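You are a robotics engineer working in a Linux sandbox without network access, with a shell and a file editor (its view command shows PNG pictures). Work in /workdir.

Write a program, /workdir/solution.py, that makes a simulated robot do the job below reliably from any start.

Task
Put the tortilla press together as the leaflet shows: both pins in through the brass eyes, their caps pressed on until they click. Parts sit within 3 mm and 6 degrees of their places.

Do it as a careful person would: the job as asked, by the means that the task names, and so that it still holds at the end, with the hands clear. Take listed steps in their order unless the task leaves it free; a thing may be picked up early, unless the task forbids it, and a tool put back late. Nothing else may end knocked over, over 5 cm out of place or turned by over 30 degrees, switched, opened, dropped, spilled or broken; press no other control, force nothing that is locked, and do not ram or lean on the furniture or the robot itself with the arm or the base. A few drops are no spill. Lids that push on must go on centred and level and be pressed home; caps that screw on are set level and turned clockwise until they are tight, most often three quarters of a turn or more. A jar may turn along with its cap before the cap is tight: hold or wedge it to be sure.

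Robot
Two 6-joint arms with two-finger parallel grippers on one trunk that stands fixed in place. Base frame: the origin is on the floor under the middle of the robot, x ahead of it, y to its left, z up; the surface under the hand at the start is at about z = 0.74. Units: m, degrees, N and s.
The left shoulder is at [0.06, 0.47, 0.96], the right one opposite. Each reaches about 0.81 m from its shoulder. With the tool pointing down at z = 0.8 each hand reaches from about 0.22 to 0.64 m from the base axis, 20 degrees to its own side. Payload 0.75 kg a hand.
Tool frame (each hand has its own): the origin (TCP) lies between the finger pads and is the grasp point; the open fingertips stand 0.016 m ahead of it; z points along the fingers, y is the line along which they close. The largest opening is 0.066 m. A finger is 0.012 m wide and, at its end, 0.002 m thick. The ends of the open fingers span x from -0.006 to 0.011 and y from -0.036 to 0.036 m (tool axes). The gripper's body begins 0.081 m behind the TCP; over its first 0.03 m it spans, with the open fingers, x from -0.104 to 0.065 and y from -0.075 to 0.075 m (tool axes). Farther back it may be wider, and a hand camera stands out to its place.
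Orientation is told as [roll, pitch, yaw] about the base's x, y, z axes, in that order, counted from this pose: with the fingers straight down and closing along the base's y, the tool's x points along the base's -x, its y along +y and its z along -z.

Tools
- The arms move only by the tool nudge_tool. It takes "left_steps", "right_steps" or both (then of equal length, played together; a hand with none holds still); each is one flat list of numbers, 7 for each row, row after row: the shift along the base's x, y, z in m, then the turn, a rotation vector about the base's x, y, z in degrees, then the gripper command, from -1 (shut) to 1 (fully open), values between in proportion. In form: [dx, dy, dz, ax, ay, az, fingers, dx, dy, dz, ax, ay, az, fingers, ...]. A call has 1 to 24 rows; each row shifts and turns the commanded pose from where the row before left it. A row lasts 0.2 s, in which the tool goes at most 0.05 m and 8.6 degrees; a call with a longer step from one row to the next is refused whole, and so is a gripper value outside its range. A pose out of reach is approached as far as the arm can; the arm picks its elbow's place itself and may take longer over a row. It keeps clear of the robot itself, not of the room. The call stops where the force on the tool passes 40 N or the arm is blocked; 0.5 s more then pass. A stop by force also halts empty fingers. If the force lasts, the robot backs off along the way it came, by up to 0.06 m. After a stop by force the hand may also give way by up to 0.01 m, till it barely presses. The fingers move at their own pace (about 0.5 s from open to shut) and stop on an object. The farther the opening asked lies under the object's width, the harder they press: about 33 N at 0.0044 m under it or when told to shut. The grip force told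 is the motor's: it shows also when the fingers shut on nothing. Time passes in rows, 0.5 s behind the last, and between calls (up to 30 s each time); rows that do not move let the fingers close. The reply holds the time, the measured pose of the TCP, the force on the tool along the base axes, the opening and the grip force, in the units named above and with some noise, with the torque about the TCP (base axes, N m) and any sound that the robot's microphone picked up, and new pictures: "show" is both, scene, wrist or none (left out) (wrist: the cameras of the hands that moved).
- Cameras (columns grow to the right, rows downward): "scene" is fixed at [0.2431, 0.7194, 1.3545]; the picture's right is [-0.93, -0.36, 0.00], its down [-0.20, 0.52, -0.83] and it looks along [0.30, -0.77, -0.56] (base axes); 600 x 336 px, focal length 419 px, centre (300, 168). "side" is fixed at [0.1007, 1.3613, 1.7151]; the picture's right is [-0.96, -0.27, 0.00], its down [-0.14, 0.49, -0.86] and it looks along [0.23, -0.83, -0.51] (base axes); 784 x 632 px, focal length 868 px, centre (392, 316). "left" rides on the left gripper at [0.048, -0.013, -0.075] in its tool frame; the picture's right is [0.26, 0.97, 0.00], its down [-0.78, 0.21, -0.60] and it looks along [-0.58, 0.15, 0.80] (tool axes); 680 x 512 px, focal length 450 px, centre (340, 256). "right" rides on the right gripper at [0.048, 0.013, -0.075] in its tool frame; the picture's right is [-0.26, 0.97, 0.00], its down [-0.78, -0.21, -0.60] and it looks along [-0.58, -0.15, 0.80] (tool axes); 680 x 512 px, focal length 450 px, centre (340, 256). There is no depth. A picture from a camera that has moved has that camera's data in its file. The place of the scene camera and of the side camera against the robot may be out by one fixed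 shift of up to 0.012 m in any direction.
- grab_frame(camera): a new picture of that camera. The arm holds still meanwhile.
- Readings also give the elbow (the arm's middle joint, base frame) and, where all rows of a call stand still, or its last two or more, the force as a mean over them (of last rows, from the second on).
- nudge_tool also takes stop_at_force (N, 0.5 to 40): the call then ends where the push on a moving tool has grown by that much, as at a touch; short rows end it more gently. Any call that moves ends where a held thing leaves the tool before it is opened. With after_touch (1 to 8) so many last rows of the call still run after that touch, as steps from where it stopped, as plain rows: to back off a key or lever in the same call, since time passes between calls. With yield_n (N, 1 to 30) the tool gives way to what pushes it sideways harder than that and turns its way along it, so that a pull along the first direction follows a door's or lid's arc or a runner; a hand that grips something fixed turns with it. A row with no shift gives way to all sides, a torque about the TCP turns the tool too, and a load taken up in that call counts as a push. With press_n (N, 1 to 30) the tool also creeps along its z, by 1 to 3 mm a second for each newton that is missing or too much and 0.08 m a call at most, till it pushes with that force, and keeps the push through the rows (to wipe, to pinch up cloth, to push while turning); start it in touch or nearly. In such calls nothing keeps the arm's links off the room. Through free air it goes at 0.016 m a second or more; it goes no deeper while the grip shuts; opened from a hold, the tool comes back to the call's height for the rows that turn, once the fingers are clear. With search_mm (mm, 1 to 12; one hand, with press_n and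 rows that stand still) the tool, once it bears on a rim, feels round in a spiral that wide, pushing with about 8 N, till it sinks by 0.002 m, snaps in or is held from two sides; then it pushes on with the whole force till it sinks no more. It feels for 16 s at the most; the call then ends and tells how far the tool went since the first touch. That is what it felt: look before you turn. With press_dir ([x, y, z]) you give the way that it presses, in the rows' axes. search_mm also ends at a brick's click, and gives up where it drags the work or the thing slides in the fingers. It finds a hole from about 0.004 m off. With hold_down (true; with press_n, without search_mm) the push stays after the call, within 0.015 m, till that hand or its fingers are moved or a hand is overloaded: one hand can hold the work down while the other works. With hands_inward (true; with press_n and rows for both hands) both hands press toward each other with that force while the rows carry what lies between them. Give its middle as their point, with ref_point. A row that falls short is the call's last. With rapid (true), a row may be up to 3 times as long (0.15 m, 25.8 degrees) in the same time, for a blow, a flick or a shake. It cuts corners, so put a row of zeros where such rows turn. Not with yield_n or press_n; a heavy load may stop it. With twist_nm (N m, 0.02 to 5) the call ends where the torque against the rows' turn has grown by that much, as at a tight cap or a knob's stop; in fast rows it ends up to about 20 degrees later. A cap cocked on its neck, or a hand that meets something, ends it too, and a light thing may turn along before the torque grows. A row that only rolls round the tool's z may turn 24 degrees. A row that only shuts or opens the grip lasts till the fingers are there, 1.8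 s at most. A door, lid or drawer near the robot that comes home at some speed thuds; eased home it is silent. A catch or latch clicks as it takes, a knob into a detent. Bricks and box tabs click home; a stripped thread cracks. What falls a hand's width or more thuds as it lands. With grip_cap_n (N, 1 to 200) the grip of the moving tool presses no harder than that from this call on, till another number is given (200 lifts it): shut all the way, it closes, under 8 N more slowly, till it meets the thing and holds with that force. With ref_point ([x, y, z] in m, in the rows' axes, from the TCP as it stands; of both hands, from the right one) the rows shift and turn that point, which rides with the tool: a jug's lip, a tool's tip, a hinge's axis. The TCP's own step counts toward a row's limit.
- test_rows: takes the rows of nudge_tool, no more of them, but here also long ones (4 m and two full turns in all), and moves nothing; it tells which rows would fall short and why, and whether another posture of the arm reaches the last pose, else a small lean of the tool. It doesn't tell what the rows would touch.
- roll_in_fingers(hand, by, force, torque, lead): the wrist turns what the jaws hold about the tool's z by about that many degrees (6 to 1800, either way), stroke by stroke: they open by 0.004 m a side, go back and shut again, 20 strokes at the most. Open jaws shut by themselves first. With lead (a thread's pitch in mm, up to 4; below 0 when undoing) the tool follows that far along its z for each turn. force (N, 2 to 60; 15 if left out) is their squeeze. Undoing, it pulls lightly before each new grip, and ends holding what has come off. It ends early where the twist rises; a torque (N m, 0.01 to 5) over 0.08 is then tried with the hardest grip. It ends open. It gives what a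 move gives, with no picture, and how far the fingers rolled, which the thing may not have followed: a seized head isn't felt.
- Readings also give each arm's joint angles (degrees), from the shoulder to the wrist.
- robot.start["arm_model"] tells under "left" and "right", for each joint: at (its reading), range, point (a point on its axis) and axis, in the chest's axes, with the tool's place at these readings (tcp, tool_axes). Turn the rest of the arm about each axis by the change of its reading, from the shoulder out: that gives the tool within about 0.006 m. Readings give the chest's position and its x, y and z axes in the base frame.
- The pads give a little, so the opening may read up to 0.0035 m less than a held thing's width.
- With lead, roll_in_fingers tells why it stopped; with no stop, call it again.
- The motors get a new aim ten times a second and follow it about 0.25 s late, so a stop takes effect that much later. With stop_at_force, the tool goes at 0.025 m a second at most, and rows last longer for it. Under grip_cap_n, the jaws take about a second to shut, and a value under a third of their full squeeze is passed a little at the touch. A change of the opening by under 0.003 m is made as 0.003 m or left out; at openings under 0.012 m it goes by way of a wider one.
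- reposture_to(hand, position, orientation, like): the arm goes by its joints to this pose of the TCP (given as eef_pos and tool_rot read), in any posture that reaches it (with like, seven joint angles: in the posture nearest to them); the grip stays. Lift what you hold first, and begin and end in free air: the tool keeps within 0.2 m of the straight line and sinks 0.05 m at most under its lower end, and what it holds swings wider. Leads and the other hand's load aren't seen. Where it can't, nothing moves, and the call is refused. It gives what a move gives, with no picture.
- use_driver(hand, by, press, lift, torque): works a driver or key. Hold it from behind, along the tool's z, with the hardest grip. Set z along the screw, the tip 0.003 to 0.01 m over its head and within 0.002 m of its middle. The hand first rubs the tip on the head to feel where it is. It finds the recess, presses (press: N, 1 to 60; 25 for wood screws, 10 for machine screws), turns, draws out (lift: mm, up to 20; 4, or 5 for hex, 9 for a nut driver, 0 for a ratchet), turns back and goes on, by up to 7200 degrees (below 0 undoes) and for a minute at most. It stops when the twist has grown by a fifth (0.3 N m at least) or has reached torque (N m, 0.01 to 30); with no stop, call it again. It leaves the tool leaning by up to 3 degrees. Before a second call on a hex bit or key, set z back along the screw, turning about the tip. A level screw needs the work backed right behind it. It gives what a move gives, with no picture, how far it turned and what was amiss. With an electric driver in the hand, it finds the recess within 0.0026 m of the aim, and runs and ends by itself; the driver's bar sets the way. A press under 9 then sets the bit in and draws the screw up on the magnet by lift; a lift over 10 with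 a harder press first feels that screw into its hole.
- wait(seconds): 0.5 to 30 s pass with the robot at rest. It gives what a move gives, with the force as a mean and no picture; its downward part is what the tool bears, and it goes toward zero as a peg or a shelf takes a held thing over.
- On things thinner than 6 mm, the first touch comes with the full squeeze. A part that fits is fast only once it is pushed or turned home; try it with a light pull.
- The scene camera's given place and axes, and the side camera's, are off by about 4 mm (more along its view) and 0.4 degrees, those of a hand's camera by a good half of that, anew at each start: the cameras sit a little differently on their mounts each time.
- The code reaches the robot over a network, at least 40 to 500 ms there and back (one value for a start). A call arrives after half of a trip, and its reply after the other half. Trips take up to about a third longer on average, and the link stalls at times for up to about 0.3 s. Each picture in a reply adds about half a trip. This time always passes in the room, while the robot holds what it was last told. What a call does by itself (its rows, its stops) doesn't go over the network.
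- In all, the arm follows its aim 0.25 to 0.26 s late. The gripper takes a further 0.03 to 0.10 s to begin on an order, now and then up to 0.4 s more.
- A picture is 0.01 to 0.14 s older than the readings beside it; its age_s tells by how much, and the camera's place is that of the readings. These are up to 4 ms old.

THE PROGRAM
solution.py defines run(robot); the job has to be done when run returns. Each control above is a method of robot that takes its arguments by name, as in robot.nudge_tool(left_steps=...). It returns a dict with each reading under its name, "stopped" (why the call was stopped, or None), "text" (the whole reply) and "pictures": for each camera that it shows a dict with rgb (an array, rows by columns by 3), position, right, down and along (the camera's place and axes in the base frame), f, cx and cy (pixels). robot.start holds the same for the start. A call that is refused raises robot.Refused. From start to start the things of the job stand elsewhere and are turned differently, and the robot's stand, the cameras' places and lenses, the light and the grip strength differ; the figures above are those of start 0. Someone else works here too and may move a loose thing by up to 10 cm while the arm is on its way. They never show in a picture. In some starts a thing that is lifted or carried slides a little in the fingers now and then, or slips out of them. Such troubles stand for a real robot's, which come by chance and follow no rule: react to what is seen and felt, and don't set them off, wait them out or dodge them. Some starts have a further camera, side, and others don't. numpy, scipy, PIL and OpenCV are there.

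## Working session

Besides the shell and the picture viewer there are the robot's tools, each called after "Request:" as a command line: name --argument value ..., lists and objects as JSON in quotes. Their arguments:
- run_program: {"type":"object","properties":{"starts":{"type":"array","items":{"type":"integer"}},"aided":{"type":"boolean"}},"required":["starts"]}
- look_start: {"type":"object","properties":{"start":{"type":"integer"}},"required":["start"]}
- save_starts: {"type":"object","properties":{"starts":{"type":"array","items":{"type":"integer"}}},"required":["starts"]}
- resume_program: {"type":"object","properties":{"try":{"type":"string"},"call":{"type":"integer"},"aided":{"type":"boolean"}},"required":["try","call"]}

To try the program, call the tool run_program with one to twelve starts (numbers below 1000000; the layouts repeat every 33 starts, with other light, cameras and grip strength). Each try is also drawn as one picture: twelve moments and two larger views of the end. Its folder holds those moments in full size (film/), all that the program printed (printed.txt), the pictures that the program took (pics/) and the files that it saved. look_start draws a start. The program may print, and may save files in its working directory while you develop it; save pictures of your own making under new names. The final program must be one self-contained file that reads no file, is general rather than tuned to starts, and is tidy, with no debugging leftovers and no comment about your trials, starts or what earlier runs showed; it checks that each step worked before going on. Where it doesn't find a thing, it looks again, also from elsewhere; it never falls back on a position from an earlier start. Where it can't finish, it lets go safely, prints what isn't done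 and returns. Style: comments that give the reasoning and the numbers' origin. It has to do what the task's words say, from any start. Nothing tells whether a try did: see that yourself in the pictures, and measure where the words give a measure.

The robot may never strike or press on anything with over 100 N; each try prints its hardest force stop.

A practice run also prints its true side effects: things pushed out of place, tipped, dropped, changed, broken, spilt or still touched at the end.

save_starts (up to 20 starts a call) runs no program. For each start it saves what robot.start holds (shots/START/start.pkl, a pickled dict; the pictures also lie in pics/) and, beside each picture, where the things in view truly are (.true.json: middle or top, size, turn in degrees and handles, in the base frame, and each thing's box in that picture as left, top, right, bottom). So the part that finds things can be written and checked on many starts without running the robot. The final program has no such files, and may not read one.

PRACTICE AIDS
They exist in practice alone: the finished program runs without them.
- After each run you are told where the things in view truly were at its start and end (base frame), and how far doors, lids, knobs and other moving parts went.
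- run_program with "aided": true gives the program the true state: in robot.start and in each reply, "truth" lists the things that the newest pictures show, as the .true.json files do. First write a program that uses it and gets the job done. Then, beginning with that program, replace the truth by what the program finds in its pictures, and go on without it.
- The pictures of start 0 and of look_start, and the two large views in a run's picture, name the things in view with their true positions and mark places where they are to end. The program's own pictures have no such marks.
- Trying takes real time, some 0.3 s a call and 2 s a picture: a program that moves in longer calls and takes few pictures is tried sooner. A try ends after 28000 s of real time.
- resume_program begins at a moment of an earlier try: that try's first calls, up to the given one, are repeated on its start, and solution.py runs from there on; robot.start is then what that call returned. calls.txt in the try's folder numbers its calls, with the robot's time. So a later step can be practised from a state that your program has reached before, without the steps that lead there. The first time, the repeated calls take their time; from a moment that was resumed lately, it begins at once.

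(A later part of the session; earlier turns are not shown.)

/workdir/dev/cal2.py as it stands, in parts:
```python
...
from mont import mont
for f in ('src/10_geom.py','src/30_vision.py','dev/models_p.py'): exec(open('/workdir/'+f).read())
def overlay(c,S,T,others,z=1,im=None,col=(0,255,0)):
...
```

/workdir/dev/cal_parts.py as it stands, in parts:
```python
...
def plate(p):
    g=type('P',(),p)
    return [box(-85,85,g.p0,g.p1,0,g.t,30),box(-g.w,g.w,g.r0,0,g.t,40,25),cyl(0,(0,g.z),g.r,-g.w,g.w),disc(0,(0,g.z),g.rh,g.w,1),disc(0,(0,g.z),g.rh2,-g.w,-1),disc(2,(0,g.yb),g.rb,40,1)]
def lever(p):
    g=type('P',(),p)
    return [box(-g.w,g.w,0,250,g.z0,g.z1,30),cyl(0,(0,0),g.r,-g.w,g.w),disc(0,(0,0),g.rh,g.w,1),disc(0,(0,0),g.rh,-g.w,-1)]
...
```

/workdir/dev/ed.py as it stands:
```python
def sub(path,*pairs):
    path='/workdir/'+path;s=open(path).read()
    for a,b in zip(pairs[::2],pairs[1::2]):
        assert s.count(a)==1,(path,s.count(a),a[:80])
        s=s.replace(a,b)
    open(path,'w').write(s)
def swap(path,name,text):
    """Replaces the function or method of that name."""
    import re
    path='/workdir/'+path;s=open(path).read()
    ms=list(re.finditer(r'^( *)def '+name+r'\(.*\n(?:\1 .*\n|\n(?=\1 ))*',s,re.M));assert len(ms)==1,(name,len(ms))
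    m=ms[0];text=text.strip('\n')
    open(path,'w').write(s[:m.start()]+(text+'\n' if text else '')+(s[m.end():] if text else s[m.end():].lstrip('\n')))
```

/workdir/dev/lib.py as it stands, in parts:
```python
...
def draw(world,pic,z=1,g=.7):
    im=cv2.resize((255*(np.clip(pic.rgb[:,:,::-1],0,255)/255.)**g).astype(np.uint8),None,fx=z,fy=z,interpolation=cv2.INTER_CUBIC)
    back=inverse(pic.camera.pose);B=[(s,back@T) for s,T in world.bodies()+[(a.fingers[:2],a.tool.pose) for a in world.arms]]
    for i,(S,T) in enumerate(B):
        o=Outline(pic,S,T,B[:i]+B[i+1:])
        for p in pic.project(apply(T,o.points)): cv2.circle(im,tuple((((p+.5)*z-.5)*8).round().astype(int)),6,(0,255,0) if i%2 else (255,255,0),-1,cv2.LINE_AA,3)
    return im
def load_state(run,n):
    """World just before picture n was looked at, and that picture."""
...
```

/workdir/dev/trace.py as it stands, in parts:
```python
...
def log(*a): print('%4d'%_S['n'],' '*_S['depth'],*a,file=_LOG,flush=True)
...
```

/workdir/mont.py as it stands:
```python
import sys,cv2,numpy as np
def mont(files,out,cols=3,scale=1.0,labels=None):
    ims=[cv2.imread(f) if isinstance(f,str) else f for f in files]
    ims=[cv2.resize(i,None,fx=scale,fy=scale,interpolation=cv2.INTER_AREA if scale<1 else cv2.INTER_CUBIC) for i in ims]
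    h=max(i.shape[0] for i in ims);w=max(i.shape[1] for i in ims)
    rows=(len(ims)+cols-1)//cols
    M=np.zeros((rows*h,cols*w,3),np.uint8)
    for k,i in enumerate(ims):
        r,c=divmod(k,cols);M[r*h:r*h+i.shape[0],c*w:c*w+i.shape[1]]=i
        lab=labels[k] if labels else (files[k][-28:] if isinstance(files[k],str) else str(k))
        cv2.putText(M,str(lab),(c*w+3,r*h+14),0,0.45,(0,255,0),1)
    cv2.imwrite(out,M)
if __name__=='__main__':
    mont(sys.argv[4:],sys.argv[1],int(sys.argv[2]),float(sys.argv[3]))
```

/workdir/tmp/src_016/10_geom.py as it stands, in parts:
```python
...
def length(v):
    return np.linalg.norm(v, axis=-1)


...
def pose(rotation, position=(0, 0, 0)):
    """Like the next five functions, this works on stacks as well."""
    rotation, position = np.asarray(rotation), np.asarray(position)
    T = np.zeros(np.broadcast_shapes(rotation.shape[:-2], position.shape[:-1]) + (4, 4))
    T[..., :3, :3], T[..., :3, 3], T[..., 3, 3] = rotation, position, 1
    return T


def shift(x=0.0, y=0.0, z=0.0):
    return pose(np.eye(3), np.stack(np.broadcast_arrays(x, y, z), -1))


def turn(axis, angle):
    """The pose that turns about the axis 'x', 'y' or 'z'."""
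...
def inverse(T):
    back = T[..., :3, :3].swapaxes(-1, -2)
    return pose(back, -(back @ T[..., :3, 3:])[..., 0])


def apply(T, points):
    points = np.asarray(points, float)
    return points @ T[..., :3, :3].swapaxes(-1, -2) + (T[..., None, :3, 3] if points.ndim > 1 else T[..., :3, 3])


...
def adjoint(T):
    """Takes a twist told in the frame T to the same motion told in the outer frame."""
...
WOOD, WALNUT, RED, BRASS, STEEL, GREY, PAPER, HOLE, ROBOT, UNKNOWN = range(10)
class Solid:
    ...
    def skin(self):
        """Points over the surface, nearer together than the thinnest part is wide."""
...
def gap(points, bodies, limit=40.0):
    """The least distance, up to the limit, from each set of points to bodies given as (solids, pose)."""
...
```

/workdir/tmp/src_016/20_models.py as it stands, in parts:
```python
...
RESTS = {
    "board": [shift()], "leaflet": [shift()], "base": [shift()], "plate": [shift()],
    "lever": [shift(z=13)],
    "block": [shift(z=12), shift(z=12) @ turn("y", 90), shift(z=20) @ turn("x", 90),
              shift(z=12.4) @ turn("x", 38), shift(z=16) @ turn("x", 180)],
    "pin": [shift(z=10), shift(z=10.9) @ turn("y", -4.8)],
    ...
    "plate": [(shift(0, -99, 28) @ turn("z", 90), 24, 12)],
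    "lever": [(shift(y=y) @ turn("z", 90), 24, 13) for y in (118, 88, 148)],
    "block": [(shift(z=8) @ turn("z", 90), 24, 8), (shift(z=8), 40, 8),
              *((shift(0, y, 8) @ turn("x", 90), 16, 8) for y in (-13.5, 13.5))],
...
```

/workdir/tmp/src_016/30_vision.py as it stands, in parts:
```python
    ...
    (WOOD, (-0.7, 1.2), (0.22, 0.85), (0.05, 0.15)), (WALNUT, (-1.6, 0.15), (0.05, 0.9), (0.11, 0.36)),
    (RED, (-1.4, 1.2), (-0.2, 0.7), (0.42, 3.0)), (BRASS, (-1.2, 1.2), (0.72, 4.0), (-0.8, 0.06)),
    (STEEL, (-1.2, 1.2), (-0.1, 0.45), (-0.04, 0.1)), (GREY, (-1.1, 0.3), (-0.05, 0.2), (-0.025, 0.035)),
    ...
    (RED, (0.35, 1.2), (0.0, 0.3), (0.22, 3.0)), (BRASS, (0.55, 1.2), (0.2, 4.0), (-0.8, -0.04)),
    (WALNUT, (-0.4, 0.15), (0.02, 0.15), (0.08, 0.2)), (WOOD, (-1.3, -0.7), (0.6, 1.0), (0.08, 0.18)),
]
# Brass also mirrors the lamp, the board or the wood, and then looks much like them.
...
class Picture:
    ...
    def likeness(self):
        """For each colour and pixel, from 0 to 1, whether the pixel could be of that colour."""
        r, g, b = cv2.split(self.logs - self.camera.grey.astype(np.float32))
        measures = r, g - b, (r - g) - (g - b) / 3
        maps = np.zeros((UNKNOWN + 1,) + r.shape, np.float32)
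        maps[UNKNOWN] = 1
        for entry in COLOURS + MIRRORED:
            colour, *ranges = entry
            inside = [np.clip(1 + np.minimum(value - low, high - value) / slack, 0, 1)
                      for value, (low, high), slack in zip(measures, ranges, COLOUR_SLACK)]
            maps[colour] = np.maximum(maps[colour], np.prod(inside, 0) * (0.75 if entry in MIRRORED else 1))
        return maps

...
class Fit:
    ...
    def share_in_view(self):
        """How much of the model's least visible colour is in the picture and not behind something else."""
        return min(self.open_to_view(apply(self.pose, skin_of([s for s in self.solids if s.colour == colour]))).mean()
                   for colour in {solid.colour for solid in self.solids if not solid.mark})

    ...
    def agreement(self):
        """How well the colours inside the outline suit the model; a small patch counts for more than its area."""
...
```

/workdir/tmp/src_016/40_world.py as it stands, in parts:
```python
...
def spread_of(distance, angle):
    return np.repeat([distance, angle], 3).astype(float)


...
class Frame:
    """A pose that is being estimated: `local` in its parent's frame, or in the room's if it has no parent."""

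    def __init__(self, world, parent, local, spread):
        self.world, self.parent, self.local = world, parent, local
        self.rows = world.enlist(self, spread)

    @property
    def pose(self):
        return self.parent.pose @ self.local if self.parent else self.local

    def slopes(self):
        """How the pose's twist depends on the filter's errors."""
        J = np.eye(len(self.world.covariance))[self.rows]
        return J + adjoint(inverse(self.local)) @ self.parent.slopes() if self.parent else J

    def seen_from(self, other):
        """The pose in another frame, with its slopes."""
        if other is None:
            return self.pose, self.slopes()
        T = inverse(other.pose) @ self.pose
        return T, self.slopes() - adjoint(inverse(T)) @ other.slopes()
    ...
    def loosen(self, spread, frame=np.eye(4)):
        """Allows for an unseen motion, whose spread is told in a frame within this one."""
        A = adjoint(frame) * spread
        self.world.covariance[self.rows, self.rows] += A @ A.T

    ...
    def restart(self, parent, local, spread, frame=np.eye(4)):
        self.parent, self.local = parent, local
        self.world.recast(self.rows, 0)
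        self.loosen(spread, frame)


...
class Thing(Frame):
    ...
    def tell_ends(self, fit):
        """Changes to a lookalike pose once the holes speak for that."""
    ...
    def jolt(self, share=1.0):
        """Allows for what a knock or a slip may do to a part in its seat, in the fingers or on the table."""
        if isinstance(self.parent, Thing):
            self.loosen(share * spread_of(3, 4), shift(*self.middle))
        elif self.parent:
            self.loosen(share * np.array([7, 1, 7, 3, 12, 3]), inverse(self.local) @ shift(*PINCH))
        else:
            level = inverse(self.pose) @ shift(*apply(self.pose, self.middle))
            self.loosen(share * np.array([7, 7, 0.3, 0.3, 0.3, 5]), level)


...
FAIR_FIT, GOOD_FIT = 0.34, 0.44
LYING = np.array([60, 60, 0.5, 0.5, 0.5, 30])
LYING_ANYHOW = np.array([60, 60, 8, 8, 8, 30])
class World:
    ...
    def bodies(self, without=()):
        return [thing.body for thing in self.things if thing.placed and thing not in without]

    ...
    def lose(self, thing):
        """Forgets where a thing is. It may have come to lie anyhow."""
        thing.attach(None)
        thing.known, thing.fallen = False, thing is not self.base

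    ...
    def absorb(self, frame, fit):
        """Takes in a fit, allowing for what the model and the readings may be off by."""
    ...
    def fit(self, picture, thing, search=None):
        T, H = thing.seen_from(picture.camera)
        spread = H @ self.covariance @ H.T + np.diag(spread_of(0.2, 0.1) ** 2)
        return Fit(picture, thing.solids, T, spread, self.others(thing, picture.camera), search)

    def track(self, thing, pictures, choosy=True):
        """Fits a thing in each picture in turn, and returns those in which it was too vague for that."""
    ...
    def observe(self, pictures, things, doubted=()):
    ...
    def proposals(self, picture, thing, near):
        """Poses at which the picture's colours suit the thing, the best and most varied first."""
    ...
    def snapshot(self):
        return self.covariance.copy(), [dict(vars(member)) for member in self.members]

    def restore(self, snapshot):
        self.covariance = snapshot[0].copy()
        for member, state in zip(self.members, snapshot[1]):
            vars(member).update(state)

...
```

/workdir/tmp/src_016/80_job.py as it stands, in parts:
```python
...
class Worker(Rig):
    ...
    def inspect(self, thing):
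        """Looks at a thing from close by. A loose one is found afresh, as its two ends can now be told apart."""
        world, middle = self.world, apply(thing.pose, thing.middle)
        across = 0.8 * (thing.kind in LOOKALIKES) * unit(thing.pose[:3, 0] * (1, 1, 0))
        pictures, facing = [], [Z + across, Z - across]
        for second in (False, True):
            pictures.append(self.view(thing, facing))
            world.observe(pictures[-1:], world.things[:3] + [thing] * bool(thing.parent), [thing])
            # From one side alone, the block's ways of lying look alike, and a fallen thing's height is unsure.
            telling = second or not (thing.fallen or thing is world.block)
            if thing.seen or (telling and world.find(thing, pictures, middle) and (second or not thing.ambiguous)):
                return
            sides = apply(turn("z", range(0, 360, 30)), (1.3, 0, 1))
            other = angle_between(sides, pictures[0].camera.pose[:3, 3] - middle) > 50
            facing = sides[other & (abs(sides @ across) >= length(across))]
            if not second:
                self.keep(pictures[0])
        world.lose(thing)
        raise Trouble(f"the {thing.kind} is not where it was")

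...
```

```bash
cd /workdir && W=170 dev/tr 016_start5 150 172 all; W=170 dev/tr 016_start10 108 118 all; dev/mo 016_5 2 0.9 154 162
```

```text
 150 seen [150] pla:l72/279 slip [1.9 -0.1 -1.1 0.3 -0.2 -0.3]
 150 present left top plate
 151 oversee left 0.2
 151 watch plate
 152 enter left top plate [0 104 24.]
 154 seen [153, 154] bas:r66/139 pla:l71/279,r64/194 | top plate [1.6 10.8 40.4] 0.5 slip [2.2 -0.1 -1.3 0.3 -0.4 -0.2]
 155 l [439.4 26.2 835.4] err [4 1.6 -3.3 0.5 0.1 0.2] F [3.3 -4.3 -2.9] w23.8 
 156 l [435.1 26.7 831.8] err [-0.3 2.2 -6.9 -0.2 0.7 0.4] F [2.9 -4.1 -4.5] w23.8 
 157 l [435 24.8 836.1] err [-0.4 0.3 -2.6 -0.2 0.1 -0.] F [0.6 -0.6 -5.1] w23.8 
 158 l [434.8 24.9 837.6] err [-0.6 0.4 -1.1 -0.1 0.1 0.] F [0.2 -0.1 -5.2] w23.8 
 159 l [435.2 25.1 839.2] err [-0.2 0.6 0.4 0 -0.2 0.1] F [-0.5 1.1 -3.7] w23.8 
 160 l [435.2 24.9 839.2] err [-0.2 0.4 0.5 0.1 -0.2 -0.1] F [-1.4 2.2 -3.5] w23.8 
 162 seen [161, 162] bas:l30/17,r59/188 pla:r60/163,l77/286 | top plate [0.3 -3.5 48.6] 12.9 slip [1.9 0.1 -0.2 0.6 -13.1 -0.1]
 162 present left top plate
 164 l [436.2 26.4 836.8] err [-0.9 1.9 -1.9 -0.1 0 -0.1] F [0.1 -0.2 -2.7] w23.8 
 165 l [437.5 25.1 837.] err [0.3 0.7 -1.6 0 0.2 0.2] F [-1.8 2.4 -3.2] w23.8 
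 166 l [437.7 22.6 840.4] err [0.5 -1.9 1.8 -0.5 -0.5 -0.2] F [2.4 -2.6 -4.2] w23.8 
 167 l [439.1 25.3 839.7] err [1.9 0.8 1 -0.2 -0.2 0.3] F [-1.5 1.7 -3.3] w23.8 
 168 l [436.5 22.9 837.6] err [-0.7 -1.6 -1 0 0.1 -0.1] F [-0.9 2.3 -3.4] w23.8 
 169 l [436.2 24.5 836.5] err [-1 0 -2.1 0.1 0.3 -0.] F [2.6 -3.7 -3.9] w23.8 
 170 l [436.4 25 836.9] err [-0.8 0.5 -1.7 0.2 0.3 0.] F [3.5 -4.1 -4.2] w23.8 
 172 seen [171, 172] bas:l72/25,r62/176 pla:l74/262,r54/139 | top plate [-0.3 -1.8 25.2] 0.5 slip [1.6 0.1 0.2 0.5 -13.3 -0.1]
 108 enter left top plate [0 104 24.]
 110 seen [109, 110] bas:r59/245 pla:l82/258,r59/257 | top plate [2.6 11 40.4] 0.4 slip [0.5 -0 -2 0.4 -0.5 -0.3]
 111 l [433.8 -1.7 836.6] err [2.5 1.9 -1.6 0 0 0.1] F [3 -4.2 -3.2] w23.8 
 112 l [432 -2 836.3] err [0.6 1.5 -1.9 0.2 0.3 0.3] F [1.3 -1.9 -5.] w23.8 
 113 l [430 -2 835.2] err [-1.4 1.5 -2.9 0.2 0.4 0.2] F [2.3 -3.6 -4.8] w23.8 
 114 l [431 -3.5 838.1] err [-0.4 0.1 -0 0.2 0.3 -0.3] F [-0.2 -0.2 -5.1] w23.8 
 115 l [431.4 -3.4 838.5] err [0 0.2 0.3 0 0 -0.1] F [1.8 -2.9 -4.2] w23.8 
 117 seen [116, 117] bas:l49/11,r64/301 pla:l83/263,r65/203 | top plate [0.5 -2.1 44.2] 10.6 slip [0.4 0.1 -1.4 0.6 -11.4 -0.4]
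 118 l [433.5 -2.3 836.6] err [1.2 1.2 -2 -0 -0.2 -0.] F [-3.1 4.3 -3.9] w23.8 
```

View /workdir/tmp/m1.png

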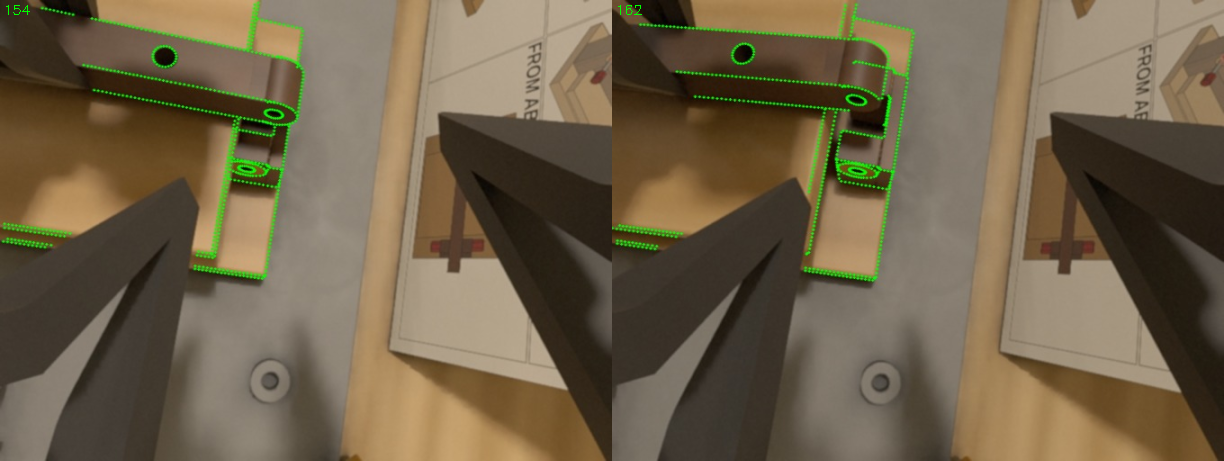

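```bash
cd /workdir && W=190 dev/why 016_start14 7 3; echo ======; W=190 dev/why 016_start5 6 2 | tail -8; echo =====; W=190 dev/why 016_start28 5 1
```

```text
 18 find lever True [472 -93.1 764.8] -88 [-0 0 1.] [(86, 183)]
 18 plan 2.0 right z [0.4 0 -0.9] x [-0.9 -0 -0.4] place (array([341 , -211.3, 763.6]), 32)
 18 pick
 21 seen [21] bas:r77/55 lev:r88/98 
 23 seen [23] bas:r62/53 lev:r72/175 
 30 TEXT nudge_tool ['stopped in row 9 (right hand): the held thing left the tool; the commanded pose is now the measured one']
 30 recommand right
 31 TROUBLE stopped in row 9 (right hand): the held thing left the tool; the commanded pose is now the measured one
--
 384 confirm wear block block
 386 seen [385, 386] bas:r61/120,l73/173 pla:r64/127,l75/268 blo:r82/86,l73/65 | wear block [0.7 -0.3 -0.2] 1.3
 386 fill lever
 386 fit_bar lever lever
 386 inspect lever
 388 seen [388] bas:r81/75 pla:r71/25 boa:r69/64 
 388 find lever True [324.7 -196.2 764.9] 88 [-1 0 0.] [(65, 181)]
 388 TROUBLE no hand can bring the lever to its place
--
 654 inspect pin
 656 seen [656] bas:l52/187 pla:l60/89 boa:l90/31 pin:l68/54 
 656 confirm hinge cap cap
 656 seen [] 
 656 inspect cap
 658 seen [658] bas:r68/183 pla:r69/122 cap:r81/110 
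 658 straighten top plate
 660 TROUBLE no hand can get at the plate
======
--
 120 fit_bar top plate plate
 120 inspect plate
 122 seen [122] bas:l87/31 pla:l82/358 boa:l79/108 
 122 plan 0.0 left z [0.1 -0.2 -1.] x [-0.5 0.8 -0.3] place None
 122 pick
 125 seen [125] bas:l83/40 pla:l2/257 
 125 TROUBLE the plate has moved
=====
 16 inspect plate
 18 seen [18] bas:l81/78 pla:l82/353 boa:l72/116 
 18 plan 0.1 left z [0.3 0 -1.] x [-1 -0 -0.3] place None
 18 pick
 20 seen [20] pla:l4/265 
 20 TROUBLE the plate has moved
```

```bash
cd /workdir && W=190 dev/tr 016_start14 388 410 | sed 's/| top plate [^|]*//; s/| hinge [^|]*//g' | grep -v "^ *[0-9]* \(free_hand\|assemble\|survey\)"; W=330 dev/tr 016_start14 644 683 | grep -E "seen|TROUB|review"; dev/mo 016_14 3 0.75 388 406 650 654 656 658
```

```text
 388 seen [388] bas:r81/75 pla:r71/25 boa:r69/64 
 388 find lever True [324.7 -196.2 764.9] 88 [-1 0 0.] [(65, 181)]
 388 TROUBLE no hand can bring the lever to its place
 393 seen [392, 393] bas:s72/106,s69/198 pla:s82/63,s88/77 boa:s80/127,s81/269 lev:s57/46,s72/82 lea:s70/198,s65/234 
 393 watch
 395 seen [395] bas:r73/207 pla:r67/175 boa:r75/139 lea:r67/99 blo:r75/25 pin:r70/37 pin:r66/85 cap:r88/12 | wear block [0.7 -0.4 -0.2] 1.4 
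 395 watch
 397 seen [397] bas:r81/119 pla:r64/47 boa:r82/157 lev:r40/80 lea:r64/150 pin:r69/63 
 398 watch
 400 seen [400] bas:l77/239 pla:l91/113 boa:l79/137 lea:l45/140 pin:l79/23 
 400 watch
 402 seen [402] bas:l75/42 boa:l77/151 lea:l94/54 
 402 fill lever
 402 fit_bar lever lever
 402 inspect lever
 404 seen [404] bas:r78/203 pla:r77/117 boa:r77/150 
 404 find lever False [324.5 -195.5 764.3] 77 [-1 0 0.] []
 404 keep
 406 seen [406] bas:l59/9 pla:l90/45 boa:l72/97 
 406 find lever True [331.4 -210.6 764.6] 31 [0 -0 1.] [(83, 166), (79, 199)]
 406 plan 0.0 right z [0.1 -0.2 -1.] x [-0.5 0.8 -0.3] place None
 406 pick
 409 seen [409] lev:r84/144 
 648 review
 651 seen [651] bas:l66/110 pla:l68/173 lev:l90/134 blo:l79/17 pin:l79/66 cap:l82/22 | top plate [0.8 -0.9 -0.4] 0.3 | lever [-0.6 -0.2 -0.1] 0.5 | wear block [0.7 0 0.5] 1.4 | lever pin [1.3 -0.3 0.3] 0.5 | lever cap [-0.1 -0.5 -0.4] 0.3
 654 seen [654] bas:r80/217 pla:r72/104 lev:r86/106 blo:r48/11 pin:r5/11 cap:r69/71 | top plate [-3.5 -2 3.5] 8.5 | lever [-0.7 -0.3 -0.] 0.4 | wear block [1.1 -0 1.] 1.4 | lever pin [1.3 -0.3 0.3] 0.5 | lever cap [-0.2 -0.5 -0.4] 0.4
 654 seen [] 
 656 seen [656] bas:l52/187 pla:l60/89 boa:l90/31 pin:l68/54 | top plate [-4.4 -1.7 3.9] 6.9 | hinge pin [-0.1 -1 2.] 1.4
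 656 seen [] 
 658 seen [658] bas:r68/183 pla:r69/122 cap:r81/110 | top plate [-4.2 -1.6 3.4] 6.7 | hinge cap [-0.9 -0.8 0.3] 0.9
 660 TROUBLE no hand can get at the plate
 662 seen [661, 662] bas:s69/79,s66/171 pla:s52/40,s54/61 boa:s84/132,s81/288 lev:s80/37,s84/41 lea:s71/198,s66/233 | top plate [-4.2 -1.5 3.2] 6.3 | lever [-0.8 -0.2 0.] 0.5
 664 seen [664] bas:r76/140 pla:r62/92 boa:r75/139 lev:r72/94 lea:r69/103 pin:r79/32 pin:r83/34 cap:r79/44 | top plate [-4.6 -1.1 3.] 5.5 | lever [-0.6 -0.3 0.] 0.7 | hinge pin [0.1 -1.1 3.] 1.6 | lever pin [0.8 -0.7 0.4] 0.6 | lever cap [0 -0.6 -0.4] 0.5
 666 seen [666] bas:r83/97 pla:r69/7 boa:r81/138 lea:r79/62 cap:r76/9 cap:r81/34 | top plate [-4.6 -1.1 3.] 5.5 | hinge cap [-0.5 -0.7 -0.2] 0.9 | lever cap [0 -0.6 -0.4] 0.5
 669 seen [669] bas:l71/195 pla:l76/79 boa:l79/137 lev:l68/39 lea:l48/137 pin:l77/22 pin:l81/39 cap:l93/27 | top plate [-3.3 -1.4 1.7] 5.3 | lever [-1 -0.2 0.2] 0.7 | hinge pin [0.1 -1.3 3.] 1.6 | lever pin [0.4 -0.6 0.5] 0.5 | lever cap [-0.1 -0.5 -0.2] 0.4
 671 seen [671] bas:l75/33 boa:l77/152 lea:l93/52 
 671 review
 674 seen [674] bas:l68/99 pla:l77/157 lev:l91/131 blo:l70/13 pin:l76/76 cap:l84/24 | top plate [3.6 -0.5 2.2] 0.2 | lever [-1 -0.4 0.2] 0.7 | wear block [1.2 -0.4 0.9] 1.3 | lever pin [0.4 -0.9 0.1] 0.6 | lever cap [-0.1 -0.5 -0.2] 0.4
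 677 seen [677] bas:r78/218 pla:r72/116 lev:r87/104 blo:r72/9 pin:r8/10 cap:r65/70 | top plate [0.8 -0.9 -0.2] 0.7 | lever [-1 -0.4 0.1] 0.6 | wear block [1.2 -0.1 0.9] 1.4 | lever pin [0.4 -0.9 0.1] 0.6 | lever cap [-0.1 -0.5 -0.3] 0.4
 677 seen [] 
 679 seen [679] bas:r63/155 pla:r65/68 boa:r83/31 pin:r73/54 | top plate [0.6 -0.9 -0.2] 0.6 | hinge pin [-0 -1.2 2.9] 1.7
 679 seen [] 
 682 seen [682] bas:r74/162 pla:r66/74 boa:r90/64 cap:r80/91 | top plate [0.6 -0.7 -0.5] 0.5 | hinge cap [-0.6 -0.8 -0.2] 0.9[ WARN:0@0.029] global loadsave.cpp:275 findDecoder imread_('/workdir/runs/016_start14/o650.jpg'): can't open/read file: check file path/integrity
Traceback (most recent call last):
  File "/workdir/dev/mo", line 6, in <module>
    mont([cv2.imread(f'/workdir/runs/{run}/o{int(n):03d}.jpg') for n in ns],'/workdir/tmp/m1.png',int(sys.argv[2]),float(sys.argv[3]),ns)
    ~~~~^^^^^^^^^^^^^^^^^^^^^^^^^^^^^^^^^^^^^^^^^^^^^^^^^^^^^^^^^^^^^^^^^^^^^^^^^^^^^^^^^^^^^^^^^^^^^^^^^^^^^^^^^^^^^^^^^^^^^^^^^^^^^^^^^
  File "/workdir/mont.py", line 4, in mont
    ims=[cv2.resize(i,None,fx=scale,fy=scale,interpolation=cv2.INTER_AREA if scale<1 else cv2.INTER_CUBIC) for i in ims]
         ~~~~~~~~~~^^^^^^^^^^^^^^^^^^^^^^^^^^^^^^^^^^^^^^^^^^^^^^^^^^^^^^^^^^^^^^^^^^^^^^^^^^^^^^^^^^^^^^^
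cv2.error: OpenCV(4.12.0) /io/opencv/modules/imgproc/src/resize.cpp:4208: error: (-215:Assertion failed) !ssize.empty() in function 'resize'
```

```bash
cd /workdir && dev/mo 016_14 3 0.75 388 406 651 654 656 658
```

```text
(no output)
```

View /workdir/tmp/m1.png

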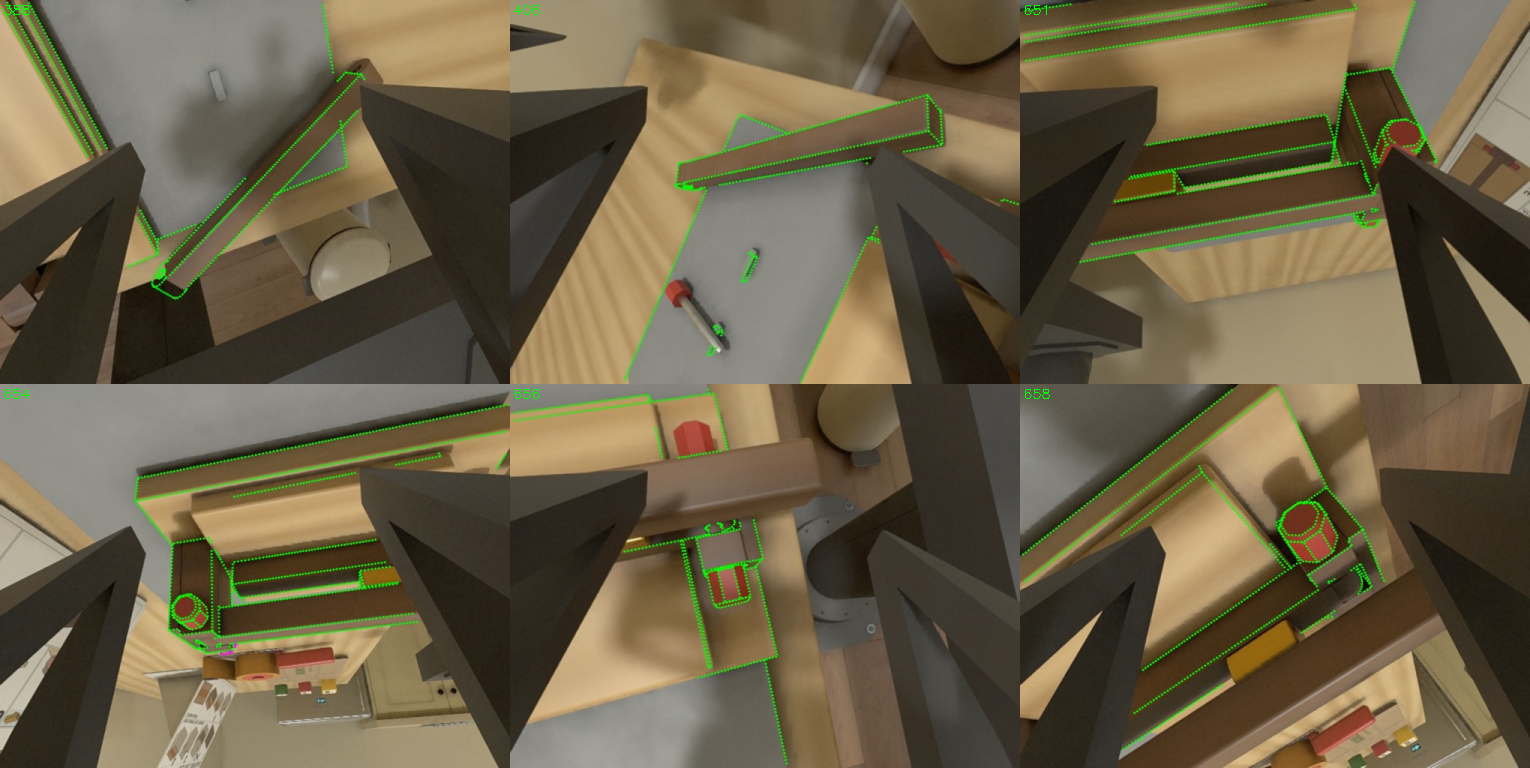

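```bash
cd /workdir && cat > tmp/c12.py <<'E'
import sys;sys.path.insert(0,'/workdir/dev')
from lib import *
ims=[]
for n in (346,355):
    w,p=load_state('016_start0',n);ims.append(draw(w,p))
    f=w.fit(p,w.base);print(n,f.quality,f.size,f.leeway,w.lever.known,w.lever.pose[:3,3])
    w.observe([p],w.things[:3]);print([(t.kind,[round(f.quality,2) for f in t.fits]) for t in w.things[:3]]);ims.append(draw(w,p))
mont(ims,'tmp/m1.png',2,.9,['346 prior','after','355 prior','after'])
E
OMP_NUM_THREADS=1 python3 tmp/c12.py
```

```text
346 0.5705131642299385 135.17738252661462 1.5462157800587648 False [328.97 -44.15 966.87]
[('base', [np.float64(0.56)]), ('plate', [np.float64(0.35)]), ('board', [np.float64(0.79)])]
355 0.3535998207940278 141.62220183953116 1.6347074312710554 True [ 567.65 -159.59  746.62]
[('base', [np.float64(0.61)]), ('plate', [np.float64(0.02)]), ('board', [np.float64(0.8)])]
```

View /workdir/tmp/m1.png

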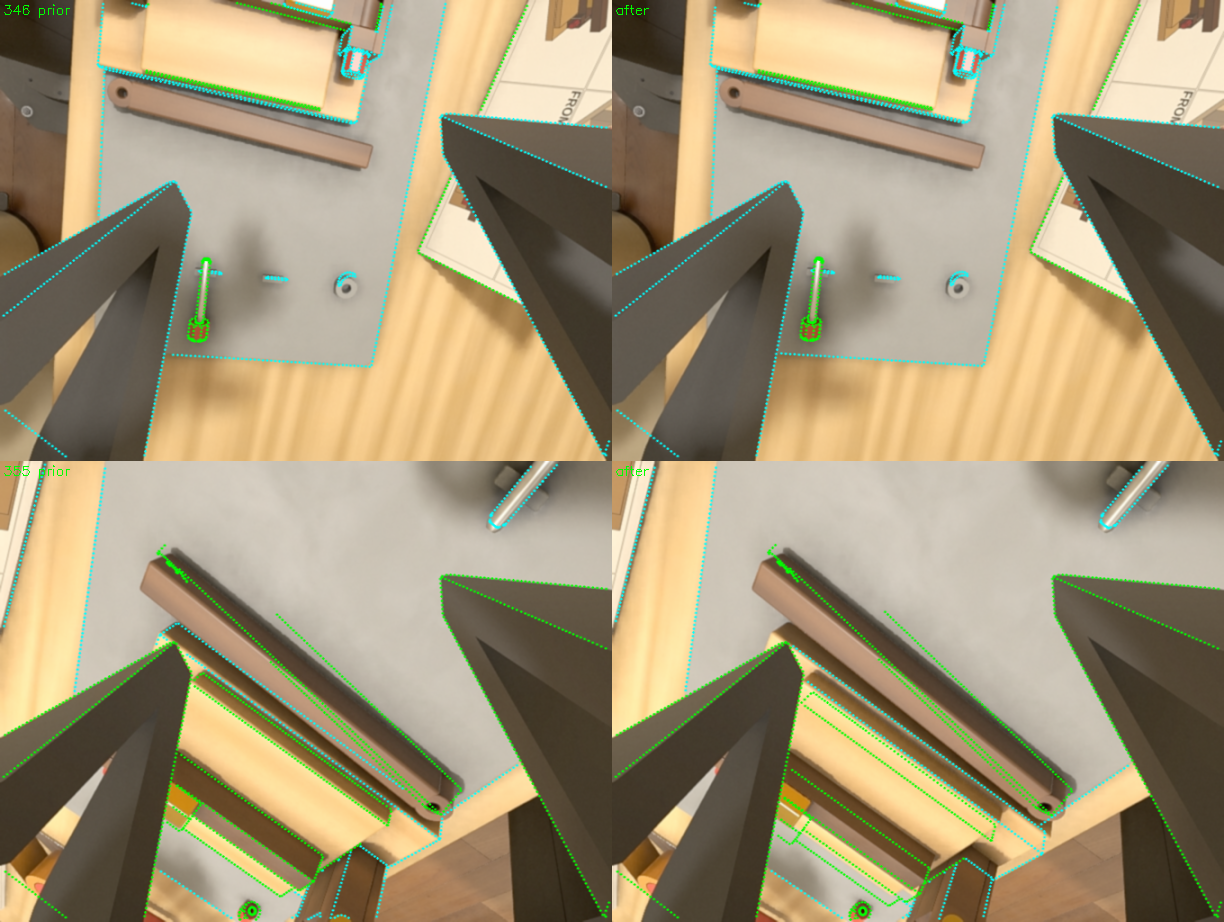

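```bash
cd /workdir && cat dev/ed.py dev/build.py && cat > tmp/c8.py <<'E'
import sys;sys.path.insert(0,'dev')
from lib import *
for n,pts in ((346,dict(plate=(260,60),base=(130,40),table=(560,400),lever=(270,135))),(355,dict(plate=(300,340),base=(440,420),b2=(300,270),lever=(300,230)))):
  w,p=load_state('016_start0',n)
  print(np.exp(p.camera.grey))
  r,g,b=cv2.split(p.logs-p.camera.grey.astype(np.float32))
  for name,(x,y) in pts.items():
    print(name,p.rgb[y,x],'%.2f %.2f %.2f'%(r[y,x],(g-b)[y,x],((r-g)-(g-b)/3)[y,x]),p.likeness[:,y,x])
  for th in w.things[:2]: f=w.fit(p,th);print(f.quality,f.agreement(),f.size)
E
OMP_NUM_THREADS=1 python3 tmp/c8.py
```

```text
def sub(path,*pairs):
    path='/workdir/'+path;s=open(path).read()
    for a,b in zip(pairs[::2],pairs[1::2]):
        assert s.count(a)==1,(path,s.count(a),a[:80])
        s=s.replace(a,b)
    open(path,'w').write(s)
def swap(path,name,text):
    """Replaces the function or method of that name."""
    import re
    path='/workdir/'+path;s=open(path).read()
    ms=list(re.finditer(r'^( *)def '+name+r'\(.*\n(?:\1 .*\n|\n(?=\1 ))*',s,re.M));assert len(ms)==1,(name,len(ms))
    m=ms[0];text=text.strip('\n')
    open(path,'w').write(s[:m.start()]+(text+'\n' if text else '')+(s[m.end():] if text else s[m.end():].lstrip('\n')))
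import sys,glob
src=''.join(open(f).read() for f in sorted(glob.glob('/workdir/src/[1-8]*.py')))
for f in sys.argv[1:]: src+='\n'+open(f).read()
open('/workdir/solution.py','w').write(src.rstrip()+'\n')
compile(src,'solution.py','exec')
[166.59 157.75 142.67]
plate [254.54 221.   154.77] 0.45 0.24 0.00 [0.   0.   0.   0.59 1.   0.28 1.   0.   0.   1.  ]
base [254.96 198.06 126.44] 0.45 0.33 0.08 [1.   0.   0.   0.11 1.   0.   0.04 0.   0.   1.  ]
table [235.85 179.07 102.97] 0.37 0.43 0.07 [1.   0.   0.   0.36 1.   0.   0.   0.   0.   1.  ]
lever [175.38 137.65 110.56] 0.09 0.11 0.14 [0. 1. 0. 0. 0. 0. 0. 0. 0. 1.]
0.5705131642299385 0.8991640336870113 135.17738252661462
0.48373663151840296 0.70397807983625 53.654685436676196
[173.46 164.28 148.13]
plate [254.55 199.52 116.34] 0.41 0.42 0.04 [0.86 0.   0.   0.48 1.   0.   0.   0.   0.   1.  ]
base [254.81 197.68 119.03] 0.41 0.38 0.06 [1.   0.   0.   0.36 1.   0.   0.   0.   0.   1.  ]
b2 [56.71 35.92 14.61] -1.02 0.61 0.15 [1. 1. 0. 0. 0. 0. 0. 1. 0. 1.]
lever [172.5  126.55  95.54] 0.03 0.16 0.19 [0.01 1.   0.   0.   0.   0.   0.   0.   0.   1.  ]
0.3535998207940278 0.7925287394929327 141.62220183953116
0.4334140944854701 0.7513191211396951 153.4793110722057
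```

```bash
cd /workdir && cat > tmp/e1.py <<'E'
import sys;sys.path.insert(0,'/workdir/dev')
from ed import *
sub('src/30_vision.py',
'(RED, (-1.4, 1.2), (-0.2, 0.7), (0.42, 3.0))','(RED, (-1.7, 1.2), (-0.2, 0.7), (0.39, 3.0))',
'''    (WALNUT, (-0.4, 0.15), (0.02, 0.15), (0.08, 0.2)), (WOOD, (-1.3, -0.7), (0.6, 1.0), (0.08, 0.18)),
''','''    (WALNUT, (-0.4, 0.15), (0.02, 0.15), (0.08, 0.2)), (WALNUT, (-1.4, -0.8), (0.2, 0.45), (0.07, 0.2)),
    (WOOD, (-1.3, -0.7), (0.3, 1.0), (0.08, 0.17)),
''',
'''        measures = r, g - b, (r - g) - (g - b) / 3
''','''        # Where the picture's red is at its limit, the true red may be stronger.
        lost = np.float32(0.15) * (self.rgb[..., 0] > 250)
        measures = (r, lost), (g - b, 0), ((r - g) - (g - b) / 3, lost)
''',
'''np.minimum(value - low, high - value) / slack, 0, 1)
                      for value, (low, high), slack in''','''np.minimum(value + more - low, high - value) / slack, 0, 1)
                      for (value, more), (low, high), slack in''')
sub('src/20_models.py',
'"lever": [shift(z=13)],','"lever": [shift(z=13), shift(z=12) @ turn("y", 90)],',
'''    "lever": [(shift(y=y) @ turn("z", 90), 24, 13) for y in (118, 88, 148)],
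''','''    "lever": [*((shift(y=y) @ turn("z", 90), 24, 13) for y in (118, 88, 148)),
              (shift(y=108) @ turn("y", 90) @ turn("z", 90), 26, 3)],
''')
sub('src/40_world.py',
'''    @property
    def match(self):
        """The latest fits' quality, as a mean that a single bad one spoils."""
        weights = np.sqrt([fit.size + 1e-6 for fit in self.fits])
        return np.exp(np.log([max(fit.quality, 0.1) for fit in self.fits]) @ weights / weights.sum())

''','',
'''            self.loosen(share * spread_of(3, 4), shift(*self.middle))
''','''            self.loosen(share * (spread_of(3, 4) if self.small else np.array([2, 2, 1, 1, 0.5, 1.5])), shift(*self.middle))
''')
swap('src/40_world.py','pursue','''
    def match(self, thing):
        """The latest fits' quality, as a mean that a single bad one spoils. The fitted plate counts with the base."""
        fits = thing.fits + [self.fit(fit.picture, self.plate) for fit in thing.fits if self.plate.parent is thing]
        weights = np.sqrt([fit.size + 1e-6 for fit in fits])
        return np.exp(np.log([max(fit.quality, 0.1) for fit in fits]) @ weights / weights.sum())

    def pursue(self, thing, pictures, doubted):
        """Tracks a thing where it is expected or, if all the pictures together like that much better, a little way off."""
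        start, fresh = self.snapshot(), not thing.fits
        vague = self.track(thing, pictures)
        shown, size = [fit.picture for fit in thing.fits], sum(fit.size for fit in thing.fits)
        if fresh and (size > 15 if doubted else size > 80 and thing.loose) and self.match(thing) < 0.65:
            best, record = self.snapshot(), max(self.match(thing) + 0.12, GOOD_FIT)
            for first in range(len(shown)):
                self.restore(start)
                thing.jolt()
                self.track(thing, shown[first:] + shown[:first], choosy=False)
                match = self.match(thing)
                if match > record and sum(fit.size for fit in thing.fits) > 0.6 * size:
                    best, record = self.snapshot(), match
            self.restore(best)
        return vague
''')
swap('src/40_world.py','find','''
    def try_pose(self, thing, T, spread, pictures, tried):
        """Fits a thing from the pose T in the first picture, then in the rest, and tells how well they bear it out."""
        level = inverse(T) @ shift(*apply(T, thing.middle))
        thing.restart(None, T, spread, level)
        leeway = (25, 8, 0.5, 0.1, 0.1, 2) if thing is self.board else (5, 5, 0.5, 0.5, 0.5, 7 if thing is self.block else 4)
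        A = adjoint(level) * leeway
        fit = self.fit(pictures[0], thing, search=A @ A.T)
        marks = apply(pictures[0].camera.pose @ fit.pose, thing.skin[::7])
        if fit.quality < GOOD_FIT or fit.weakest < 0.3 or any(length(marks - old).max() < 2.5 for old in tried):
            return 0.0
        # A glimpse is not enough: with its shaft out of sight, any cap would pass for a pin.
        if thing.small and fit.share_in_view() < 0.6:
            return 0.0
        tried.append(marks)
        self.absorb(thing, fit)
        thing.tell_ends(fit)
        thing.known, thing.fits = True, [fit]
        self.track(thing, pictures[1:], choosy=False)
        # A pose that is free to lean fits a little better anyway, and one sunk in something else cannot be right.
        sunk = -gap(apply(thing.pose, thing.skin), self.bodies([thing]), -2) - 2
        bar = 0.35 + (0.06 + 0.015 * sunk) * (spread is LYING_ANYHOW)
        return sum(np.sqrt(fit.size) * (fit.quality - bar) for fit in thing.fits if fit.size >= 3)

    def find(self, thing, pictures, nearby=False):
        """Looks for a thing afresh. Of the poses that any picture suggests, takes the one they all bear out best."""
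        former, near = ([thing.pose], apply(thing.pose, thing.middle)) if nearby else ([], None)
        thing.fits = []
        best = self.snapshot()
        # Only a fall rolls the lever on its side.
        thing.known, thing.votes = False, -0.6 * (np.arange(len(thing.votes)) > 1) * (not thing.fallen)
        start = self.snapshot()
        record, tried = 0.0, []
        for first, picture in enumerate(pictures):
            self.restore(start)
            poses = self.proposals(picture, thing, near)[:10 + (5 if nearby else 1) * len(RESTS[thing.kind])]
            for T, spread in itertools.product(former + poses, [LYING, LYING_ANYHOW][:1 + thing.fallen]):
                self.restore(start)
                score = self.try_pose(thing, T, spread, pictures[first:] + pictures[:first], tried)
                if score > record:
                    record, best = score, self.snapshot()
        self.restore(best)
        for twin in self.things:
            if record > 0 and twin.kind == thing.kind and twin is not thing and twin.known and twin.loose \\
                    and length((twin.pose - thing.pose)[:3, 3]) < 19:
                self.lose(twin)
        return record > 0
''')
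sub('src/80_job.py','world.find(thing, pictures, middle)','world.find(thing, pictures, nearby=True)')
E
python3 tmp/e1.py; cat dev/t_stock.py dev/dbgfind.py dev/t_plan.py
```

```text
exec(open('/workdir/dev/lib.py').read())
# replays the survey pictures of runs with all small things unknown
import collections;C=collections.Counter();t0=time.time();ims=[];labs=[]
for run in sys.argv[2:]:
    run=run.replace('_','_start');s=int(run.split('start')[1]);tr=[x for x in map(truepose,truth_of(s)) if x[0] in('pin','cap','block')]
    end=[int(l.split()[0]) for l in open(f'runs/{run}/trace.txt') if ' seize' in l][0]
    for n in [n for n in pics_of(run) if n<end][2:]:
        w,p=load_state(run,n)
        for t in w.things[5:]: t.known=t.fallen=False
        p.camera.balance(p);w.observe([p],w.things);off=-err_of(w.board,truth_of(s))[0]
        left=list(tr)
        for t in w.things[5:]:
            if w.find(t,[p]):
                c=[x for x in left if x[0]==t.kind and length(apply(x[1],t.middle)-apply(t.pose,t.middle)-off)<9]
                head=t.kind=='cap' and any(length(x[1][:3,3]-t.pose[:3,3]-off)<14 for x in left if x[0]=='pin')
                if c: left=[x for x in left if x is not c[0]];C[t.kind,'ok']+=1
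                elif not head: C[t.kind,'false']+=1;ims.append(zoom(t.fits[0],230));labs.append('F %s:%d q%d w%d'%(run[9:],n,100*t.fits[0].quality,100*t.fits[0].weakest))
        for k,T in left:
            t=[t for t in w.things if t.kind==k][0];T=inverse(p.camera.pose)@shift(*-off)@T;px=p.project(apply(T,t.skin))
            if p.holds(px).all() and Outline(p,t.solids,T,w.others(None,p.camera)[:4]+w.others(None,p.camera)[-4:]).weights.sum()>.8*Outline(p,t.solids,T,[]).weights.sum():
                C[k,'miss']+=1;f=Fit(p,t.solids,T,np.diag([9,9,4,4,4,9.]),w.others(None,p.camera)[:4]);ims.append(zoom(f,230));labs.append('M %s:%d q%d w%d'%(run[9:],n,100*f.quality,100*f.weakest))
print(sorted(C.items()),time.time()-t0)
if ims: mont(ims[:18],sys.argv[1],6,1,labs)
exec(open('/workdir/dev/lib.py').read())
run,n,i=sys.argv[1].split(':');run=run.replace('_','_start');w,p=load_state(run,int(n));th=w.things[int(i)]
p.camera.balance(p);w.observe([p],[t for t in w.things[:3] if t is not th]);print([(t.kind,apply(t.pose,t.middle).round()) for t in w.things[5:] if t.known])
near=apply(th.pose,th.middle) if th.known else None
of=World.fit
def f(s,pic,t,search=None):
    r=of(s,pic,t,search);T=pic.camera.pose@r.pose;print(apply(t.pose,t.middle).round(),'%.0f'%yaw_of(t.pose),t.pose[2,:3],'->',apply(T,t.middle).round(),'%.0f'%yaw_of(T),'q%.2f w%.2f'%(r.quality,getattr(r,'weakest',0)));return r
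World.fit=f
print(w.find(th,[p],near))
exec(open('/workdir/dev/lib.py').read())
def true_world(s):
    st=pickle.load(open(f'/workdir/shots/{s%33}/start.pkl','rb'));w=World();A=[Arm(w,h,st) for h in('left','right')]
    for a in A: a.linkage.set(PARKED)
    for t in truth_of(s):
        k,T=truepose(t)
        if k:
            if k=='block' and t['tilt']>20: T=shift(*T[:2,3],t['foot_top_z'][0]*1e3)@turn('z',t['yaw'])@RESTS[k][2 if s%33==13 else 1]
            th=[x for x in w.things if x.kind==k and not x.known][0];th.restart(None,T,np.zeros(6));th.known=True
    w.leaflet.restart(None,shift(330,0,0)@shift(*w.board.pose[:3,3])@turn('z',-90),np.zeros(6));w.leaflet.known=True
    return w
class NoT: cost=np.inf
def Tr(*a):
    try: return Transfer(*a)
    except Trouble: return NoT
def plan_all(w):
    o=[];seats=seats_of(w)
    goal,early,inway=working_place(w);o.append('a%.1f>%.1f %s %.0f e%d'%(awkwardness(w.base.pose),awkwardness(goal),goal[:2,3].round(),yaw_of(goal),early))
    if awkwardness(w.base.pose)>awkwardness(goal)+1:
        w.reserved=[(w.base.solids[:1],T) for T in slid(w.base.pose,goal,np.linspace(0,1,7),early)]
        for th in inway[::-1]:
            tr=Tr(w,th,[s for s in seats if th in s.things][0],goal);o.append('mv '+th.kind[:3]+' %.1f'%tr.cost)
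            if np.isfinite(tr.cost): th.local=tr.place
        d=''
        while length(difference(w.base.pose,goal))>1 and len(d)<20:
            try: a,G,wd,ps=drag_grip(w,goal,early)
            except Trouble: d+='XXXX';w.base.local=goal;break
            d+='%s%s%d'%(a.name[0],'T' if wd==35 else 'L',len(ps)-1);w.base.local=ps[-1]
        o.append(d);w.reserved=[]
    for seat in seats:
        arms=w.arms;th=[t for t in seat.things if t.parent is None][0]
        tr=Tr(w,th,seat);i=0
        if np.isfinite(tr.cost):
            _,i,c=tr.steps[1];h,g=divmod(c,len(tr.tools));T=tr.poses[1][i]@tr.tools[g]
            o.append('%s %.1f%s'%(th.kind[:3],tr.cost,''.join(arms[c//len(tr.tools)].name[0] for c in [x[2] for x in tr.steps[2::2]]+[c])))
        else: o.append(th.kind[:3]+' XXXX')
        th.restart(seat.host,seat.poses[i],np.zeros(6))
    return o
if __name__=='__main__':
  for s in map(int,sys.argv[1:]):
    w=true_world(s);t0=time.time();o=plan_all(w)
    print(s,w.base.pose[:2,3],'%.0f %.0fs'%(yaw_of(w.base.pose),time.time()-t0),'|'.join(o),flush=True)
```

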